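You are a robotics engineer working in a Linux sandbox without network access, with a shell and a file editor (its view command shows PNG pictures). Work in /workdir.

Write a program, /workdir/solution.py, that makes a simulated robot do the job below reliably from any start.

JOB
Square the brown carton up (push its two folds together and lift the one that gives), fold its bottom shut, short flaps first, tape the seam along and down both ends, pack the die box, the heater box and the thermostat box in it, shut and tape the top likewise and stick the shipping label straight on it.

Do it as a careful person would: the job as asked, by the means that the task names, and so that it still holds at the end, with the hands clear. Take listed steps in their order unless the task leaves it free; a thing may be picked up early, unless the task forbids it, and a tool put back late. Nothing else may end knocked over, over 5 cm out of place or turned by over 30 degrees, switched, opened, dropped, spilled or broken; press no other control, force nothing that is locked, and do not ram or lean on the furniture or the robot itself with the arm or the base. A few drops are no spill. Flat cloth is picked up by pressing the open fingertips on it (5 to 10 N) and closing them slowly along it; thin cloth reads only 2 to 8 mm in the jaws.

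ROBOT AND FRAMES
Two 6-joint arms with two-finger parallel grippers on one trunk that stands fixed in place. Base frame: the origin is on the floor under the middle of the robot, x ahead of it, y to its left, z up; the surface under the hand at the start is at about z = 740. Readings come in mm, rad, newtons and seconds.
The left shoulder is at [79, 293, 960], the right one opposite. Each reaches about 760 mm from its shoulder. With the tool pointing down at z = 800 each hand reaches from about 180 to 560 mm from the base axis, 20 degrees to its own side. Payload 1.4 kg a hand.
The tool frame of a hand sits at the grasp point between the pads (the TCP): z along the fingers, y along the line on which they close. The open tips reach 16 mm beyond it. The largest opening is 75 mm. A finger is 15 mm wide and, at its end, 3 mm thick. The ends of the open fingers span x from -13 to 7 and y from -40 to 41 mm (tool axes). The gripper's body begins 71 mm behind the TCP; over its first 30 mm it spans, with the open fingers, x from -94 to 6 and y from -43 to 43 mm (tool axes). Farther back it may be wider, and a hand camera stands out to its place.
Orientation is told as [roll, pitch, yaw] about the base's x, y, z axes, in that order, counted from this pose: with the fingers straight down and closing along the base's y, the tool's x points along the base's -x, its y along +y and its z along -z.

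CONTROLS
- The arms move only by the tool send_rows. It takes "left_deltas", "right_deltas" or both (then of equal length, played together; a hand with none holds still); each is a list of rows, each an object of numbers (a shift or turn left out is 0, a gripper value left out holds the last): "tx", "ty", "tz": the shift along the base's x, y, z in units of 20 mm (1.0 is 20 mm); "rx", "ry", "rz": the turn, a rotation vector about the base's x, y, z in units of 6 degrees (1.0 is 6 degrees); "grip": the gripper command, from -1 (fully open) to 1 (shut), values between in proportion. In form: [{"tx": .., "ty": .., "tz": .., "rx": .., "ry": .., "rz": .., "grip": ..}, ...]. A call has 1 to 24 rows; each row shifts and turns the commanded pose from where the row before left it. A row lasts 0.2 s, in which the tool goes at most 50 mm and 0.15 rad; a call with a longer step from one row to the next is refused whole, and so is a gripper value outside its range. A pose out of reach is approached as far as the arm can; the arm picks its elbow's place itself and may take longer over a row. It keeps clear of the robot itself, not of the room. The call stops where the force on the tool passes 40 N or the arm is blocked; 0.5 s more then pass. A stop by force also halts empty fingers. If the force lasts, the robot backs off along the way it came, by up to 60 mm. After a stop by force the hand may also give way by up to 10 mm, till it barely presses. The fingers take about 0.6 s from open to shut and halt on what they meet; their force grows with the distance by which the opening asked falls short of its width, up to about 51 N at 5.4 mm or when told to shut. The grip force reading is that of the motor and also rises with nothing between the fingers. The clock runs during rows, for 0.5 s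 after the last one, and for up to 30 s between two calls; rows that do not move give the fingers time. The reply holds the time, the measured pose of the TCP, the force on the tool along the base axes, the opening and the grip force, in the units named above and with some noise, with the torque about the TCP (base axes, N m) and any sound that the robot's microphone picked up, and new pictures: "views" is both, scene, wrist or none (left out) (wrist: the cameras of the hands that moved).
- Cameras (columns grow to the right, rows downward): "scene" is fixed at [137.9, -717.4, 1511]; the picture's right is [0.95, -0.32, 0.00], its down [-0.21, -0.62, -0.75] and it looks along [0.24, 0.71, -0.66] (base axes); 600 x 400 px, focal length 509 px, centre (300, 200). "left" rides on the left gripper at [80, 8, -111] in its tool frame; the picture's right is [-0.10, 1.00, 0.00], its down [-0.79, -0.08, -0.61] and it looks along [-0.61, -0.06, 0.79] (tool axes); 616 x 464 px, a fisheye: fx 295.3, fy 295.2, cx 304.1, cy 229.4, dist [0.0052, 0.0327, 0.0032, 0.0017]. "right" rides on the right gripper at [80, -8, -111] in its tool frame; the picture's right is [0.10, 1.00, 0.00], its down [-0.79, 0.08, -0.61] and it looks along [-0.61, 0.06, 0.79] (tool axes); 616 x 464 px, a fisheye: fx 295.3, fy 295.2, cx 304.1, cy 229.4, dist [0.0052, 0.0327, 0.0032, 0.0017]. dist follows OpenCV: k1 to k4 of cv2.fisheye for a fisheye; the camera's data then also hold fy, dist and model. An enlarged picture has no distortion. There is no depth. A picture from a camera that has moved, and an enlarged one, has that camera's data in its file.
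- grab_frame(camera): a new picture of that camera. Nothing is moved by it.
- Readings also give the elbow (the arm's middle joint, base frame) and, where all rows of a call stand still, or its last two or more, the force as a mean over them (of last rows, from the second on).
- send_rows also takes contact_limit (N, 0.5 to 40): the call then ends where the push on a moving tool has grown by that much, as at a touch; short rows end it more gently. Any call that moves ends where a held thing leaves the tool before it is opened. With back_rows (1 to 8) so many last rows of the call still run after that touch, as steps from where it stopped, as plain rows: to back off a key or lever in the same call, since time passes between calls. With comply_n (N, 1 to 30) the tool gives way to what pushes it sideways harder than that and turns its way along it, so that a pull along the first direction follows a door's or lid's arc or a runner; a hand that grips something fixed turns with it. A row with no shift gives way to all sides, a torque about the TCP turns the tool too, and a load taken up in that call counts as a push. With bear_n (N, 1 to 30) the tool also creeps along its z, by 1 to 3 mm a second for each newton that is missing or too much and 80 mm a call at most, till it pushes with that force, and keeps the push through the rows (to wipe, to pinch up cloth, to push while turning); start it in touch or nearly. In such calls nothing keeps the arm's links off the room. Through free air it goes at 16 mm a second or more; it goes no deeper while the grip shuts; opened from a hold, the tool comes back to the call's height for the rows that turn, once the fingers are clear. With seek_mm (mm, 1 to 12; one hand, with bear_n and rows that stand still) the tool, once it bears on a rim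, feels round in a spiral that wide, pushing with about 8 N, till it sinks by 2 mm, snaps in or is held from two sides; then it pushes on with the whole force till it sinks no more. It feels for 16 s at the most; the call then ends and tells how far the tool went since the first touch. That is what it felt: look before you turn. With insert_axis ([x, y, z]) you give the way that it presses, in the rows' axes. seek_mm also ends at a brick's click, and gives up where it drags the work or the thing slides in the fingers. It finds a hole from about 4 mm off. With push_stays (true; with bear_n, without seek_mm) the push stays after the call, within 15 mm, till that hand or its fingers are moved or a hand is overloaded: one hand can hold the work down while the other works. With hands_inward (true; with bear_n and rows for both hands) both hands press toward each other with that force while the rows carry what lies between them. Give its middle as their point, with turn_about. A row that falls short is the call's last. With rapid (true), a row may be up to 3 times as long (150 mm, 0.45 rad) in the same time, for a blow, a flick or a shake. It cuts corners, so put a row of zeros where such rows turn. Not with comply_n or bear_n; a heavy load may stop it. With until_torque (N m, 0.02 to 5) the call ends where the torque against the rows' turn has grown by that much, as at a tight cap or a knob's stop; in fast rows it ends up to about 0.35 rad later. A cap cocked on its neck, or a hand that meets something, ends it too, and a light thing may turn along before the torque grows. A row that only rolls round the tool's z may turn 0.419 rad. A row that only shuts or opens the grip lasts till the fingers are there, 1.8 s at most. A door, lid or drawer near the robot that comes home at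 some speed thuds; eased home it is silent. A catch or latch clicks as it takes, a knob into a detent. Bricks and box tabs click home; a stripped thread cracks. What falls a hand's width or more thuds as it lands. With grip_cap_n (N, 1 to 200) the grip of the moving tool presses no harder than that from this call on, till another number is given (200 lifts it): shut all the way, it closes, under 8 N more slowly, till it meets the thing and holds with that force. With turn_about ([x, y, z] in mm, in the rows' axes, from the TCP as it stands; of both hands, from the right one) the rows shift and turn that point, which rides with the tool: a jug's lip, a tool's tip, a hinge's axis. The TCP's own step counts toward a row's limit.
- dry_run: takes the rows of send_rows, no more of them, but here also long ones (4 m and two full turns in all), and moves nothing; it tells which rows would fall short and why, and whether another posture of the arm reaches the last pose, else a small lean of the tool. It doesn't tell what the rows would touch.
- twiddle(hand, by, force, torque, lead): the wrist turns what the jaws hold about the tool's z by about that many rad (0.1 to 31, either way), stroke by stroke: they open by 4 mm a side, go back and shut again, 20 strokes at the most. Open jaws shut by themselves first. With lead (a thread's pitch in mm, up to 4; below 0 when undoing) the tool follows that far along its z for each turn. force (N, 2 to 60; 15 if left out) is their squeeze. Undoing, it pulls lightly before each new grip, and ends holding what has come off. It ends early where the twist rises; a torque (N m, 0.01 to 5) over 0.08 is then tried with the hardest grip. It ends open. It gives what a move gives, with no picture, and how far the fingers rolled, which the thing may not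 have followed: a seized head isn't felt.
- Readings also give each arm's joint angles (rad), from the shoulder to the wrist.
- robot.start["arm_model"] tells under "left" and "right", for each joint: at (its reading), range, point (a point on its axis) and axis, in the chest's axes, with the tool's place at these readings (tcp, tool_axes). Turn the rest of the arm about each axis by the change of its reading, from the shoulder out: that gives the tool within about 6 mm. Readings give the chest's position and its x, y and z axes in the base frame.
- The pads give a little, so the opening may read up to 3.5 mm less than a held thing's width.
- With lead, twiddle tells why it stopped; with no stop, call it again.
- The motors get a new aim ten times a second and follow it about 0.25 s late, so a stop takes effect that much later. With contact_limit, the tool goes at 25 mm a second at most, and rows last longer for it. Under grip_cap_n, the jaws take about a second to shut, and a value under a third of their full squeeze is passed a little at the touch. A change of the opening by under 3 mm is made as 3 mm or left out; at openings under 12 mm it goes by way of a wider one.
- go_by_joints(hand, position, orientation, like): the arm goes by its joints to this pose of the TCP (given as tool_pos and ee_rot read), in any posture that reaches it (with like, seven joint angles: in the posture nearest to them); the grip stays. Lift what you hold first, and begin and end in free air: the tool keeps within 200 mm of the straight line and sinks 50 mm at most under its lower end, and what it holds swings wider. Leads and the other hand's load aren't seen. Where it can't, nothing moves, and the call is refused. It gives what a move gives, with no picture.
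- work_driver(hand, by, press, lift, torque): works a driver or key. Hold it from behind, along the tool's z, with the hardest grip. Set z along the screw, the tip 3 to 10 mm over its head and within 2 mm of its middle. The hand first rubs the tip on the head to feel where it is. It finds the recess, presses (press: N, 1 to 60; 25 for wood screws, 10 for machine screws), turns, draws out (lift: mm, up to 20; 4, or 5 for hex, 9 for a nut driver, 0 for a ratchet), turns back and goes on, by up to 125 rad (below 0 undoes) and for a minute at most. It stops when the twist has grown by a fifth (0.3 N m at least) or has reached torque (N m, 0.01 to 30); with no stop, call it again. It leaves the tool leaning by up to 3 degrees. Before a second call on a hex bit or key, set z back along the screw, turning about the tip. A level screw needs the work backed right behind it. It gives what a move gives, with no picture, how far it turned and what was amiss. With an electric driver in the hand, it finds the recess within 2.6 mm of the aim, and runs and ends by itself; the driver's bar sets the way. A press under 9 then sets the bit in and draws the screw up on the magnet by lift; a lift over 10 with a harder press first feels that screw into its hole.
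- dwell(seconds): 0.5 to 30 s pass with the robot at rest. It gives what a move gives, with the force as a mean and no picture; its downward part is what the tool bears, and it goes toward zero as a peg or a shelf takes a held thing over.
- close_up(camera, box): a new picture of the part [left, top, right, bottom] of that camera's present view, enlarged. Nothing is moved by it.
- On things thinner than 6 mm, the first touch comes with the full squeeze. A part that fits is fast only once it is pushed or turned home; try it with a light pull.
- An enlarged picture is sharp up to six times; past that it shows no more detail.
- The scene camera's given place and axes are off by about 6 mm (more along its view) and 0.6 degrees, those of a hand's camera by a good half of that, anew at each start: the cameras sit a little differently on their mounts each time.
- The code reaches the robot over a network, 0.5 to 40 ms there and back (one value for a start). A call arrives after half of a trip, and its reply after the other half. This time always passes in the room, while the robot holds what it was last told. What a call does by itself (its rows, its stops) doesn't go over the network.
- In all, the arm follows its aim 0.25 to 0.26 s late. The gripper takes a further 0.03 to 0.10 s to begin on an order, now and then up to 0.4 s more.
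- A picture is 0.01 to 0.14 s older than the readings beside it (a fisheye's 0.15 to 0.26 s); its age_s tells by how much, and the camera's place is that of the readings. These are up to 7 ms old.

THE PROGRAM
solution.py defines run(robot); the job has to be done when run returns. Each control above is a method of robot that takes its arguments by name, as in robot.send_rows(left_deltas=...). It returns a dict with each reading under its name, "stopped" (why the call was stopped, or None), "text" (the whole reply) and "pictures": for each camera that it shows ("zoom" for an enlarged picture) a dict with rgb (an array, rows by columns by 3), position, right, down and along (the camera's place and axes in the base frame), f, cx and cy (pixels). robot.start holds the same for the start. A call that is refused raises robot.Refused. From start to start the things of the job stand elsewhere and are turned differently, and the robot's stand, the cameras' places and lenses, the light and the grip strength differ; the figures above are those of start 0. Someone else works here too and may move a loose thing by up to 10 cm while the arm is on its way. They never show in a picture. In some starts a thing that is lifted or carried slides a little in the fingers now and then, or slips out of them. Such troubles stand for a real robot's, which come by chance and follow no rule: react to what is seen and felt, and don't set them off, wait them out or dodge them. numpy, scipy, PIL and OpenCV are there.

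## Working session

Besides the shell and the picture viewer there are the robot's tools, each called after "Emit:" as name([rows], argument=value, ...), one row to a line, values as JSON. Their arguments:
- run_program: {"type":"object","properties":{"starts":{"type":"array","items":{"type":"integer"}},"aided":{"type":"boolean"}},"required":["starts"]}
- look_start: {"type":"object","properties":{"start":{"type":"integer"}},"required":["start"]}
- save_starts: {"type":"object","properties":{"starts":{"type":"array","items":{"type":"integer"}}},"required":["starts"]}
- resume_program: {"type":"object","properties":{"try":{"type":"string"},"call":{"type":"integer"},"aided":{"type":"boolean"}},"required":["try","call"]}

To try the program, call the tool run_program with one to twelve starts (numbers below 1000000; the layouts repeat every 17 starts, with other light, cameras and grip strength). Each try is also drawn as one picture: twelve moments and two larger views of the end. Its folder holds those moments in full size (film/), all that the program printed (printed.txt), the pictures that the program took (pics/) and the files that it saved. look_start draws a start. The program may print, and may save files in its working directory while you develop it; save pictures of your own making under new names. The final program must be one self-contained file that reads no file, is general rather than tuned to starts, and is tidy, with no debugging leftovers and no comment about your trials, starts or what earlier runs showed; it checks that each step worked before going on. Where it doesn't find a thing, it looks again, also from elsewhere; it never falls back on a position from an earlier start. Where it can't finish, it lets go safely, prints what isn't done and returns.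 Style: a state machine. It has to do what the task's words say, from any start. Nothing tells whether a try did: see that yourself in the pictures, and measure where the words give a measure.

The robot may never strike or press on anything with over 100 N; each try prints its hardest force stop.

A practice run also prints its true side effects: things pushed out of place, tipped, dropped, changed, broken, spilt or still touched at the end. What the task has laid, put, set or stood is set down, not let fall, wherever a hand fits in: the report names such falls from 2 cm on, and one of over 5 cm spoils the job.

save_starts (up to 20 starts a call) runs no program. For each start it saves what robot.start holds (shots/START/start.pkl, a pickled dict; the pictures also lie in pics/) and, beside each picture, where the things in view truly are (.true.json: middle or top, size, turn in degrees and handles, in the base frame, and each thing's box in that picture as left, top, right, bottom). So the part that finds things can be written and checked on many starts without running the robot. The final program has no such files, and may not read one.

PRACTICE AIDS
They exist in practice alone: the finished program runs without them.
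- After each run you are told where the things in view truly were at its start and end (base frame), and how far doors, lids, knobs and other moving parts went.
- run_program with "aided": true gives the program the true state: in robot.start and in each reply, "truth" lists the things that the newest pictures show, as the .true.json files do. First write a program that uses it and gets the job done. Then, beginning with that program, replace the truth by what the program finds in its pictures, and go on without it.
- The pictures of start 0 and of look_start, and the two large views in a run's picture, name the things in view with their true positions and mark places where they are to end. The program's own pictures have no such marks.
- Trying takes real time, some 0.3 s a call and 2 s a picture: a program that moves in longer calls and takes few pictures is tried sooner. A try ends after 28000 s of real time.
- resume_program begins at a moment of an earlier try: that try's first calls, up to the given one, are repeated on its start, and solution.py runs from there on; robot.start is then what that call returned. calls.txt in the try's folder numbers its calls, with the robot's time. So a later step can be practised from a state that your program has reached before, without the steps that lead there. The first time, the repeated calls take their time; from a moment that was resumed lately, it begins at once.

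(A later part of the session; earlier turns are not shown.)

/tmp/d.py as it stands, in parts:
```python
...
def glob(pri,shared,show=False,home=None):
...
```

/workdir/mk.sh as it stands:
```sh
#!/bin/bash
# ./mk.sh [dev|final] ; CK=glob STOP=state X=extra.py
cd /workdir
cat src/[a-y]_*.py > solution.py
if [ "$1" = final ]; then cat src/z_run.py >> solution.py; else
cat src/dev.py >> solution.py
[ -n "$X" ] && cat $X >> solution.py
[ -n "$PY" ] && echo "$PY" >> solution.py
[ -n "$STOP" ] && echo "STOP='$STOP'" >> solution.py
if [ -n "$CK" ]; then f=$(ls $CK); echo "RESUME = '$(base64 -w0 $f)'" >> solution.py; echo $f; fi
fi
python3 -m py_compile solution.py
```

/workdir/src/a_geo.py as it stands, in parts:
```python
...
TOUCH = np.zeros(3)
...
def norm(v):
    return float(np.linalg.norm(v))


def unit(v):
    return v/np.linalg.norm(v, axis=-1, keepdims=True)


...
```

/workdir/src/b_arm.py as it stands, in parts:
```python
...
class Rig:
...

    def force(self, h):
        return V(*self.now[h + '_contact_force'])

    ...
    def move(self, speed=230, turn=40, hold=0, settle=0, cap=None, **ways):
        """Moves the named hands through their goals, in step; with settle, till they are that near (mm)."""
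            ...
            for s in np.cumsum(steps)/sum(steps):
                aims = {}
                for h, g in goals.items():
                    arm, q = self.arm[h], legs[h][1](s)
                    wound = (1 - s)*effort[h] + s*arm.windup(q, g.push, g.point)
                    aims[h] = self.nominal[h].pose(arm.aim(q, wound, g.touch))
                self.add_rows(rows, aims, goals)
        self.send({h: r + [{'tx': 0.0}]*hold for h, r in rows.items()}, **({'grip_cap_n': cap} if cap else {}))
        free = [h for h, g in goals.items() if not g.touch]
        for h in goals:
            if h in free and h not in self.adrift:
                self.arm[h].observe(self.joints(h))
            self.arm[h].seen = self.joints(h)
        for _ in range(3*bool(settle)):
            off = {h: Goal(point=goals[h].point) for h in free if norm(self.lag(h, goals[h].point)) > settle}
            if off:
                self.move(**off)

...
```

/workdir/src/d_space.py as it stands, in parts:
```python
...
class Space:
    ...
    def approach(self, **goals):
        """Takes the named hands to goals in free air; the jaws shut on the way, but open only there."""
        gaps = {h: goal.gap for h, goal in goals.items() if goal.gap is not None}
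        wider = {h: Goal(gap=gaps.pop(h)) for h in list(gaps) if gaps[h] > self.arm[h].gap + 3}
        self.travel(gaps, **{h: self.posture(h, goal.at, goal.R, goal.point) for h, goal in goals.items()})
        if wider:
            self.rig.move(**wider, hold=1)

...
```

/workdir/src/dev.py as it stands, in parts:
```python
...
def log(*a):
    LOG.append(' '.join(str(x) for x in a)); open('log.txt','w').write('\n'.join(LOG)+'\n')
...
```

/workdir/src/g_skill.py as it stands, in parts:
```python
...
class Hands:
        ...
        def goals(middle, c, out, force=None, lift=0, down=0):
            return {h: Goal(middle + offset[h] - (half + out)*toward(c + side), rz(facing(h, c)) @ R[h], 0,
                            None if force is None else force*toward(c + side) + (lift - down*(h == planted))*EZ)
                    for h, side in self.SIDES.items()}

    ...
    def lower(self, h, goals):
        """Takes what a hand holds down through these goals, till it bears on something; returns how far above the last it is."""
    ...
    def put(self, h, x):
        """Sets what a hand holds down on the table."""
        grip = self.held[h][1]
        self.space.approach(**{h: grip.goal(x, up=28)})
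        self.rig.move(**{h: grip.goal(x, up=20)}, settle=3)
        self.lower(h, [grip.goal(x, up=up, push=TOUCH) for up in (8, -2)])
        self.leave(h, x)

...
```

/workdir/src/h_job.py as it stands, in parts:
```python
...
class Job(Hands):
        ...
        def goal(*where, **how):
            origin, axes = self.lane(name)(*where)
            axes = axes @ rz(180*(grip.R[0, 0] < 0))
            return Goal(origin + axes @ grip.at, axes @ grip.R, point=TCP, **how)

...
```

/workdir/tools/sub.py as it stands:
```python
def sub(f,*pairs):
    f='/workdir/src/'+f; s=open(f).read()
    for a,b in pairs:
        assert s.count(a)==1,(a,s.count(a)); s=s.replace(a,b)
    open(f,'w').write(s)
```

```bash
cd /workdir && cat > tools/press.py <<'E'
import re,glob,sys,collections,numpy as np
C=collections.defaultdict(list)
for f in glob.glob('runs/'+sys.argv[1]+'_start*/log.txt'):
    last=None
    for l in open(f):
        m=re.match(r'\[(\d+)\] t\d+ (\S+) \|',l)
        if not m or m[1]==last: continue
        last=m[1]
        for h,e,F in re.findall(r'\| ([lr]) \[.*?\] e\[(.*?)\] r\d+ F\[(.*?)\]',l):
            e,F=(np.array(x.split(),float) for x in (e,F))
            n=np.linalg.norm(e)
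            C[m[2].split('<')[0]+h].append((F@e/max(n,1e-3) if n>4 else 0,n,np.linalg.norm(F),f[5:16],m[1]))
for k,v in sorted(C.items()):
    hit=[x for x in v if x[0]>float(sys.argv[2])]
    if hit: print(k,len(v),len(hit),'maxF %.0f'%max(x[2] for x in v),[f'{x[3][-2:]}:{x[4]} {x[0]:.0f}N {x[1]:.0f}mm' for x in sorted(hit)[::-1][:3]])
E
python tools/press.py 109 9 | cut -c1-150; sed -n 706,722p runs/109_start33/log.txt | cut -c1-190; sed -n 1,130p src/g_skill.py
```

```text
clamp:1334l 10 2 maxF 15 ['17:102 13N 12mm', '17:90 9N 8mm']
clamp:1334r 10 5 maxF 17 ['32:60 16N 9mm', '31:73 15N 10mm', '17:129 12N 8mm']
fold:1480l 120 1 maxF 10 ['31:201 10N 6mm']
grasp:1503l 43 2 maxF 17 ['26:36 16N 19mm', '24:430 14N 19mm']
grasp:1506l 2 2 maxF 22 ['26:37 22N 18mm', '24:431 20N 18mm']
lower:1548l 118 9 maxF 26 ['31:812 24N 47mm', '31:766 23N 38mm', '31:811 21N 39mm']
lower:1548r 130 2 maxF 36 ['32:798 35N 16mm', '32:807 27N 19mm']
overbend:2026r 9 3 maxF 14 ['32:90 12N 23mm', '24:91 10N 19mm', '26:93 10N 16mm']
pack:2217l 43 11 maxF 33 ['31:427 23N 33mm', '31:473 22N 25mm', '31:472 19N 33mm']
press:1295l 24 1 maxF 29 ['29:679 9N 16mm']
put:1565r 54 6 maxF 28 ['32:797 25N 9mm', '32:796 20N 11mm', '32:806 16N 9mm']
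swing:2025r 16 8 maxF 16 ['33:121 14N 44mm', '32:92 13N 42mm', '26:95 12N 41mm']
tape_end:2110l 46 2 maxF 21 ['19:225 12N 4mm', '32:227 10N 4mm']
tape_end:2119l 69 31 maxF 29 ['24:747 13N 16mm', '24:748 13N 16mm', '24:746 13N 16mm']
touch_folds:1976l 10 6 maxF 15 ['19:70 14N 10mm', '29:52 13N 9mm', '32:72 12N 8mm']
touch_folds:1976r 10 3 maxF 11 ['17:114 11N 8mm', '33:91 9N 8mm', '17:141 9N 9mm']
[572] t951 make_way:759<seek:1204<locate:1210<shift_car | r [ 348 -191 1215] e[-3.9 -1.8 3.1] r1 F[-0 0 -2] g0
[573] pic#133 scene C[322,-124,792]y88t90 fb=90 kb=90 lt=84 lw=87 rb=90 rt=82
   LOCATE carton x=[ 389. -126.  -92.   94.   -0.    0.   -0.    0.] err=[-4.7 -2.9 -0.3]
[574] t954 clamp:1330<shift_carton:1403<turn_carton:141 | l [396 3 899] e[ 2.1 -0.5 -1.2] r0 F[ 3 -2 -0] g0 | r [ 385 -255 895] e[ 1.2 0.4 -5.4] r1 F[0 0 1] g0
[575] pic#134 left C[322,-124,792]y88t90 fb=90 lb=90 lt=84 lw=87 rb=90 rt=82
[576] pic#135 right C[322,-124,792]y88t90 fb=90 lb=90 lt=84 lw=87 rb=90 rt=82
   RECHECK carton x=[ 390. -124.  -92.   93.   -0.   -0.   -0.   -0.] err=[-3.2 -0.8  0.1] m0.90 s0.86 n319
[578] t957 clamp:1332<shift_carton:1403<turn_carton:141 | l [393 -2 809] e[-1.1 -0.4 -0.6] r0 F[-1 2 -0] g0
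[578] t957 clamp:1332<shift_carton:1403<turn_carton:141 | l [393 -2 809] e[-1.1 -0.4 -0.6] r0 F[-1 2 -0] g0 | r [ 384 -251 812] e[ 0.4 -1.4 2.2] r0 F[-1 -0 1] g0
[579] t959 clamp:1340<shift_carton:1403<turn_carton:141 | l [393 -21 811] e[0.1 0.6 1.2] r0 F[1 0 1] g0 | r [ 383 -228 810] e[-2.1 1.8 0 ] r1 F[ 2 -2 -2] g0
[580] TEXT ['stopped in row 13 (left hand): the arm was blocked (hand on something outside); the commanded pose is now the measured one']
[580] t963 clamp:1347<shift_carton:1403<turn_carton:141 | l [316 -45 812] e[0 0 0] r0 F[-0 0 -0] g0 | r [ 462 -202 815] e[0 0 0] r0 F[0 0 0] g0
TROUBLE the left and right hand was stopped: stopped in row 13 (left hand): the arm was blocked (hand on something outside); the commanded pose is now the measured one ['fold_long_flap:2075'
=== fold_long_flap call 580 t963
[581] t965 back_off:1589<recover:1690 | l [278 -11 900] e[ 0.7 -3.1 3.8] r1 F[ 2 -1 -1] g0 | r [ 453 -256 893] e[-3.9 3.8 -3.5] r2 F[ 0 1 -2] g0
   REALIGN {'left', 'right'}
[584] t969 make_way:759<seek:1204<locate:1210<shift_car | l [ 396 147 1145] e[-2.1 0.1 4.5] r1 F[-0 -1 -1] g0 | r [ 582 -142 1148] e[-1.4 1 2.5] r1 F[ 0 0 -0] g0
# ---------------------------------------------------------------- the hands' skills

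class Grip:
    """How a thing is held: the TCP and the tool's axes in the thing's own axes, the width between the jaws, and its drawbacks."""

    def __init__(self, at, R, width, opening, squeeze, cost=0.0):
        self.at, self.R, self.width, self.opening, self.squeeze, self.cost = at, R, width, opening, squeeze, cost

    def goal(self, x, up=0.0, back=0.0, **how):
        R = rz(x[2]) @ self.R
        return Goal(on_table(x) + rz(x[2]) @ self.at + up*EZ - back*R[:, 2], R, point=TCP, **how)

    def moved(self, shift, turn=np.eye(3)):
        return Grip(shift + turn @ self.at, turn @ self.R, self.width, self.opening, self.squeeze, self.cost)


class Hands:
    """What the hands can do."""
    SIDES = {LEFT: 0, RIGHT: 180}
    CLAMP_RANGE = -138, -42
    BACKING = (-25, 90), (-20, -16), (-4, -16, 0)
    HOLDING = (36, 90), (36, 62), (37, 30, 2), (38, 16, 6), (38, 2, 12)

    def __init__(self, rig):
        self.rig, self.space = rig, Space(rig)
        self.sight = Sight(rig, self.space)
        self.things, self.carton = self.sight.things, self.sight.things['carton']
        self.held, self.packed, self.tries = {}, [], 1

    def stand_aside(self, *hands):
        self.space.make_way(self.sight.wide.eye, self.carton.corners(), hands, 270)

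    def lean(self, h, slants, spots, later=(), twists=(0, -25, 25)):
        """Axes in which shut fingers best reach these spots (a place and the heading of the push), as for a push along x.

        At the later spots the carton has come along."""
        options = grid(slants, range(-30, 55, 10), twists, (1, -1))
        R = np.array([frame(V(tand(slant), side*tand(pitch), -1), y=-side*EX) @ rz(twist) for slant, pitch, twist, side in options])
        rate = np.min([self.space.rate(h, at, rz(a) @ R, gap=0, tips=False, **{how: ['carton']})
                       for how, places in (('touching', spots), ('without', later)) for at, a in places], 0)
        best = np.argmax(np.minimum(rate, 22) - np.abs(options[:, :3] - V(slants[0], 10, 0)) @ V(0.15, 0.05, 0.08))
        expect(rate[best] > -5*self.tries, f'no room for the {h} hand')
        return R[best]

    def press(self, h, normal, force, point=TIP):
        """Presses on a face that is about where the hand is meant to be; returns how much farther on it is."""
        start = self.rig.wanted(h, point)[0]
        for _ in range(4):
            self.rig.move(**{h: Goal(push=force*normal, point=point)})
            at = self.rig.wanted(h, point)[0]
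            beyond = (self.rig.where(h, point) - at) @ normal
            self.rig.move(**{h: Goal(at + beyond*normal, push=force*normal, point=point)}, speed=60)
            if abs(beyond) < 3:
                break
        return (self.rig.where(h, point) - start) @ normal

    def clamp(self, strides, half, hover, squeeze, planted=None):
        """Takes the carton between the shut fingers of both hands and carries it along paths of middles and headings.

        The flat one is first pushed up to a planted hand, so that the tips on the table get under its thin edge. Before each
        of these strides the hold is checked, and the arms make up for their lag."""
        rig, path = self.rig, sum(strides, [])
        (first, a), (last, b) = path[0], path[-1]
        stops = [(first, a), (first + hover*EZ, a), *path[1:], (last + hover*EZ, b)]
        R, offset, wide = {}, dict.fromkeys(HANDS, np.zeros(3)), 11 if planted else 20

        def facing(h, c):
            return self.SIDES[h] - 90 + 0.6*(c + 90)
        for h, side in self.SIDES.items():
            spots = [(middle - (half + wide - 4)*toward(c + side), facing(h, c)) for middle, c in stops]
            R[h] = self.lean(h, (12, 20, 4) if planted else (32, 40, 48, 22), spots[:2], spots[2:])

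        def goals(middle, c, out, force=None, lift=0, down=0):
            return {h: Goal(middle + offset[h] - (half + out)*toward(c + side), rz(facing(h, c)) @ R[h], 0,
                            None if force is None else force*toward(c + side) + (lift - down*(h == planted))*EZ)
                    for h, side in self.SIDES.items()}

        def go(*steps, **how):
            rig.move(**{h: [goals(*step)[h] for step in steps] for h in HANDS}, **how)

        def check(c):
            span = (rig.where(RIGHT) - rig.where(LEFT)) @ toward(c)
            expect(-25 < span - 2*half < 15, "the carton isn't between the fingers")
        self.space.approach(**goals(first + hover*EZ, a, wide + 6))
        self.sight.recheck('carton', *HANDS)
        go((first + 25*bool(planted)*EZ, a, wide), settle=3)
        if planted:
            go((first - 6*EZ, a, wide, 0), speed=60)
            offset = {h: (rig.where(h) - first + 0.25*rig.force(h))*EZ + 1.5*(1 - 2*(h == planted))*EZ for h in HANDS}
            back = toward(a + self.SIDES[planted])
            go((first, a, wide, 0, 0, 6), (first - (wide + 4)*back, a, -4, 0, 0, 6), speed=30)
            go((first - wide*back, a, 0, squeeze, 0, 6), speed=30)
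        else:
            go((first, a, wide, 0), (first, a, -4, 0), (first, a, 0, squeeze/2), speed=40)
        c = a
        for stride in strides:
            check(c)
            for h in HANDS:
                rig.steer(h, [toward(c), EZ][:1 + bool(planted)])
            steps = [(*stop, 0, squeeze, 0.7*len(self.packed)) for stop in stride]
            go(*steps, *[(last, b, 0, 0)]*(stride is strides[-1]), speed=70, turn=20)
            c = stride[-1][1]
        go((last + 3*EZ, b, wide, 0), speed=60)
        go((last + hover*EZ, b, wide + 6))

    def quarter_turns(self, yaw, turn):
        """Splits a turn of the carton into clampings: for each the side that is taken (0 to 3) and the share of the turn done."""
        steps, done = [], 0.0
        while not steps or abs(turn - done) > 2:
            headings = wrap(yaw + done + 90*np.arange(4) + 90) - 90
            gains = np.clip(headings + turn - done, *self.CLAMP_RANGE) - headings
            usable = (headings >= self.CLAMP_RANGE[0] - 8) & (headings <= self.CLAMP_RANGE[1] + 8)
            side = int(np.argmin(np.abs(turn - done - gains) + 1000*~usable + 3*(np.arange(4) % 2)))
            done += gains[side]
            steps.append((side, min(1.0, done/turn) if abs(turn) > 2 else 1.0))
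        return steps[:-1] + [(steps[-1][0], 1.0)]

    def sweep(self, states, sides):
        """Points that the carton covers in these states, with room for the fingers on these sides."""
        a, b = self.carton.reach()
        sheet = grid(np.linspace(-a, a, int(a/15)), np.linspace(-b, b, int(b/15)), [15] if self.carton.flat else [25, 75])
        fingers = grid((-1, 1), (-15, 0, 15), (45,)) if self.carton.flat else np.zeros((0, 3))
        return np.vstack([on_table(x) + np.vstack([sheet, fingers*V((a, b)[side % 2] + 35, 1, 1) @ rz(90*side).T]) @ rz(x[2]).T
                          for x, side in zip(states, sides)])

    def way_for_carton(self, target, loose=()):
        """The clearest way to a place and heading: its states, the side that is clamped at each, and the least room on it."""
        start = self.carton.x[:3]
        steps = self.quarter_turns(start[2], target[2] - start[2])
        shares = np.concatenate([np.linspace(a, b, 6) for a, (_, b) in zip([0] + [share for _, share in steps], steps)])
```

```bash
cd /workdir && cat > /tmp/e.py <<'E'
exec(open('tools/sub.py').read())
sub('b_arm.py',("""        free = [h for h, g in goals.items() if not g.touch]
""","""        free = [h for h, g in goals.items() if not (g.touch or self.balked(h, g.point))]
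"""),("""    def force(self, h):
""","""    def balked(self, h, point):
        \"\"\"Does something hold the hand back?\"\"\"
        lag = self.lag(h, point)
        return norm(lag) > 6 and self.force(h) @ unit(lag) > 11

    def force(self, h):
"""))
sub('g_skill.py',("""        self.space.approach(**{h: grip.goal(x, up=28)})
        self.rig.move(**{h: grip.goal(x, up=20)}, settle=3)
        self.lower(h, [grip.goal(x, up=up, push=TOUCH) for up in (8, -2)])
""","""        self.space.approach(**{h: grip.goal(x, up=42)})
        self.rig.move(**{h: grip.goal(x, up=34)}, settle=3)
        self.lower(h, [grip.goal(x, up=up, push=TOUCH) for up in (20, 8, -2)])
"""))
E
python /tmp/e.py; sed -n 104,225p src/h_job.py
```

```text
    def survey(self):
        self.sight.survey()
        self.measure_table()
        return 'ready_gun'

    def measure_table(self):
        """The table reaches at least as far as what stands on it; the room's wall may be right beside that."""
        feet = np.vstack([self.things[name].corners() for name in (*BOXES, 'label feeder')] + [self.carton.place - 70*EX])
        self.feet, self.left_end = feet, max(340, feet[:, 1].max())
        self.space.room_parts.append(Block((500, self.left_end + 290, 1000), (2000, 400, 2000)))

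    def front(self, y):
        """From where on there is table for certain."""
        return np.minimum(330, (self.feet[:, 0] + 0.12*np.abs(self.feet[:, 1] - np.asarray(y)[..., None])).min(-1))

    def best_grip(self, h, name, grips, *states):
        rate = np.min([self.rate_grips(h, name, grips, x) for x in states], 0)
        worth = np.minimum(rate, 15) - [grip.cost for grip in grips] - 100*(rate < 3)
        return grips[np.argmax(worth)], worth.max()

    def drag(self, h, name, spots, grips):
        """Presses the shut fingers on one of these spots of a thing, and slides it toward where one of these grips fits."""
        rig, thing = self.rig, self.things[name]
        balls, shifts = thing.balls(), []
        for shift in grid(range(-75, 76, 25), range(-75, 76, 25), (0,)):
            way = thing.place + balls[:, :3] @ thing.axes.T + np.linspace(0, 1, 5)[:, None, None]*shift
            room, (x, y, _) = (self.space.distance(way, [name]) - balls[:, 3]).min(1), way[-1].T
            on_top = (shift[0] >= 0 or x.min() > self.front(y).max()) and (shift[1]*y.mean() <= 0 or np.abs(y).max() < self.left_end)
            if on_top:
                cost = 0.02*norm(shift) - 0.1*min(room[-1], 40) + 4*max(0, min(room[0], 5) - room.min())
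                shifts.append((self.best_grip(h, name, grips, thing.x + shift)[1] - cost, shift))
        shift, options = max(shifts, key=lambda option: option[0])[1], []
        axes = np.array([frame(V(tand(a), tand(b), -1), x=toward(c)) for a, b, c in grid(*[range(-45, 46, 15)]*2, range(0, 360, 45))])
        for cost, spot in enumerate(thing.place + spots @ thing.axes.T):
            rates = np.min([self.space.rate(h, spot + way, axes, gap=0, tips=False, **{how: [name]})
                            for way, how in ((50*EZ, 'touching'), (0, 'touching'), (shift, 'without'))], 0)
            options += [(min(rate, 15) - 20*R[2, 2] - cost, rate, spot, R) for rate, R in zip(rates, axes)]
        _, rate, spot, R = max(options, key=lambda option: option[0])
        if rate < 0 or not shift.any():
            return False
        self.space.approach(**{h: Goal(spot + 50*EZ, R, 0)})
        self.sight.recheck(name, h)
        rig.move(**{h: Goal(spot + 15*EZ)}, settle=2)
        rig.move(**{h: Goal(spot, push=TOUCH)}, speed=50)
        end = spot - self.press(h, -EZ, 7)*EZ + shift
        rig.move(**{h: Goal(end, push=3*unit(shift) - 7*EZ)}, speed=40)
        thing.x = thing.x + shift
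        rig.move(**{h: [Goal(end + 5*EZ, push=TOUCH), Goal(end + 50*EZ)]}, speed=100)
        return True

    def gun_room(self, x):
        balls = Thing(GUN).balls()
        return (self.space.distance(on_table(x) + balls[:, :3] @ rz(x[2]).T, ['tape gun']) - balls[:, 3]).min()

    def gun_stand(self):
        """Where the gun lies so that the hand can take it from the front, out of the carton's way."""
        home, grips, options = self.gun.x, handle_grips(GUN), []
        roll = self.gun.blocks()[1].centre
        for dx, dy, yaw in grid((0, -30, 30, -60, -90), (0, -35, -70, 30), (45, 39, 58, 70, 82)):
            x = gun_turned(home, dx, dy, yaw)
            reach = min(*(self.rate_grips(RIGHT, 'tape gun', [TAPING_GRIP], x + off)[0] for off in (V(12, -12, 4), V(-12, 12, -4))),
                        max(0, self.best_grip(RIGHT, 'tape gun', grips, home, x)[1] + 8))
            cost = 0.03*(abs(dx) + abs(dy)) + 0.1*max(0, roll[1] + dy + 470) + 0.2*max(0, self.front(x[1]) + 40 - roll[0] - dx)
            options.append((min(self.gun_room(x), 25) + min(reach, 18) - cost, x))
        return max(options, key=lambda option: option[0])[1]

    def move_gun(self, x):
        """One step on the gun's way to lying in this state: it is slid into reach, set down so that it tips over toward its
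        plate, or carried as near as one grip allows."""
        gun, grips, roll = self.gun, handle_grips(self.gun.form), gun_roll(self.gun.form)
        release, lift, after = TIPPING[roll]
        handle, tipped = gun.form[0], gun_form(release)[0]
        tip = tipped.centre + lift*EZ - tipped.axes @ handle.axes.T @ handle.centre, tipped.axes @ handle.axes.T
        rates, ends = self.rate_grips(RIGHT, 'tape gun', grips, gun.x), [grip.moved(*tip) for grip in grips]
        onward, usable, options = handle_grips(gun_form(after)), set(), []
        for dx, dy, turn in grid((0, -40, 40), (0, 40, -40), sorted(range(-160, 181, 20), key=abs)):
            spot, exact = gun_turned(x, dx, dy, x[2] + turn), not (dx or dy or turn or roll)
            room = min(self.gun_room(spot), self.rate_grips(RIGHT, 'tape gun', onward, spot).max(), 15)
            place = 15 if exact else room - 0.04*(abs(dx) + abs(dy)) - 0.06*abs(turn)
            for grip, here, there in zip(grips, rates, self.rate_grips(RIGHT, 'tape gun', ends, spot)):
                usable |= {grip} if there > 5 else set()
                options += [(min(here, there, 15) - grip.cost + place, grip, spot)]*int(min(here, there) > 3)
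            if exact and options:
                break
        if not options:
            top = gun.form[1].centre*FLAT + gun.form[1].corners()[:, 2].max()*EZ
            expect(usable and self.drag(RIGHT, 'tape gun', top[None], list(usable)), 'no way to take the tape gun')
            self.gun_moved, gun.forms = True, fallen_forms('tape gun')
            return
        _, grip, spot = max(options, key=lambda option: option[0])
        self.take(RIGHT, 'tape gun', grip)
        grip, way = self.held[RIGHT][1].moved(*tip), V(*(spot - gun.x)[:2], wrap(spot[2] - gun.x[2]))
        self.held[RIGHT], self.gun_moved = ('tape gun', grip), True
        if roll:
            gun.form = gun_form(after)
        elif abs(way[2]) < 75 and all(self.gun_room(gun.x + s*way) > 0 for s in (0.25, 0.5, 0.75)):
            self.rig.move(right=[grip.goal(gun.x + s*way, up=25) for s in (0.5, 1)], speed=100, turn=30)
        self.put(RIGHT, spot)

    def find_gun(self):
        if not self.sight.seek('tape gun'):
            self.gun.forms = fallen_forms('tape gun')
            raise Trouble("can't find the tape gun")

    def bring_gun(self, x):
        """Tells whether the gun lies on its plate in this state; if it doesn't, it is moved."""
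        gun = self.gun
        if gun_roll(gun.form) or max(norm(gun.x[:2] - x[:2])/15, abs(wrap(gun.x[2] - x[2]))/7) > max(1, self.tries/4):
            self.move_gun(x)
            return False
        gun.forms = []
        return True

    def ready_gun(self):
        """Lays the gun ready for taping: at first, and after a mishap."""
        self.find_gun()
        if not self.gun_moved:
            self.gun_home, self.gun_place = self.gun.x.copy(), self.gun_stand()
        if not self.bring_gun(self.gun_place):
            return 'ready_gun'
        return 'check_tape' if self.folded else 'make_room'
```

```bash
cd /workdir && python tools/dry.py 3 5 2>&1 | grep -o "TROUBLE[^]]*\|t=[0-9]*\|<[lr][^>]*>" | tr '\n' ' '; PY="MAXT=7" ./mk.sh; tar czf bak/src_110.tgz src
```

```text
t=909 t=937 
```

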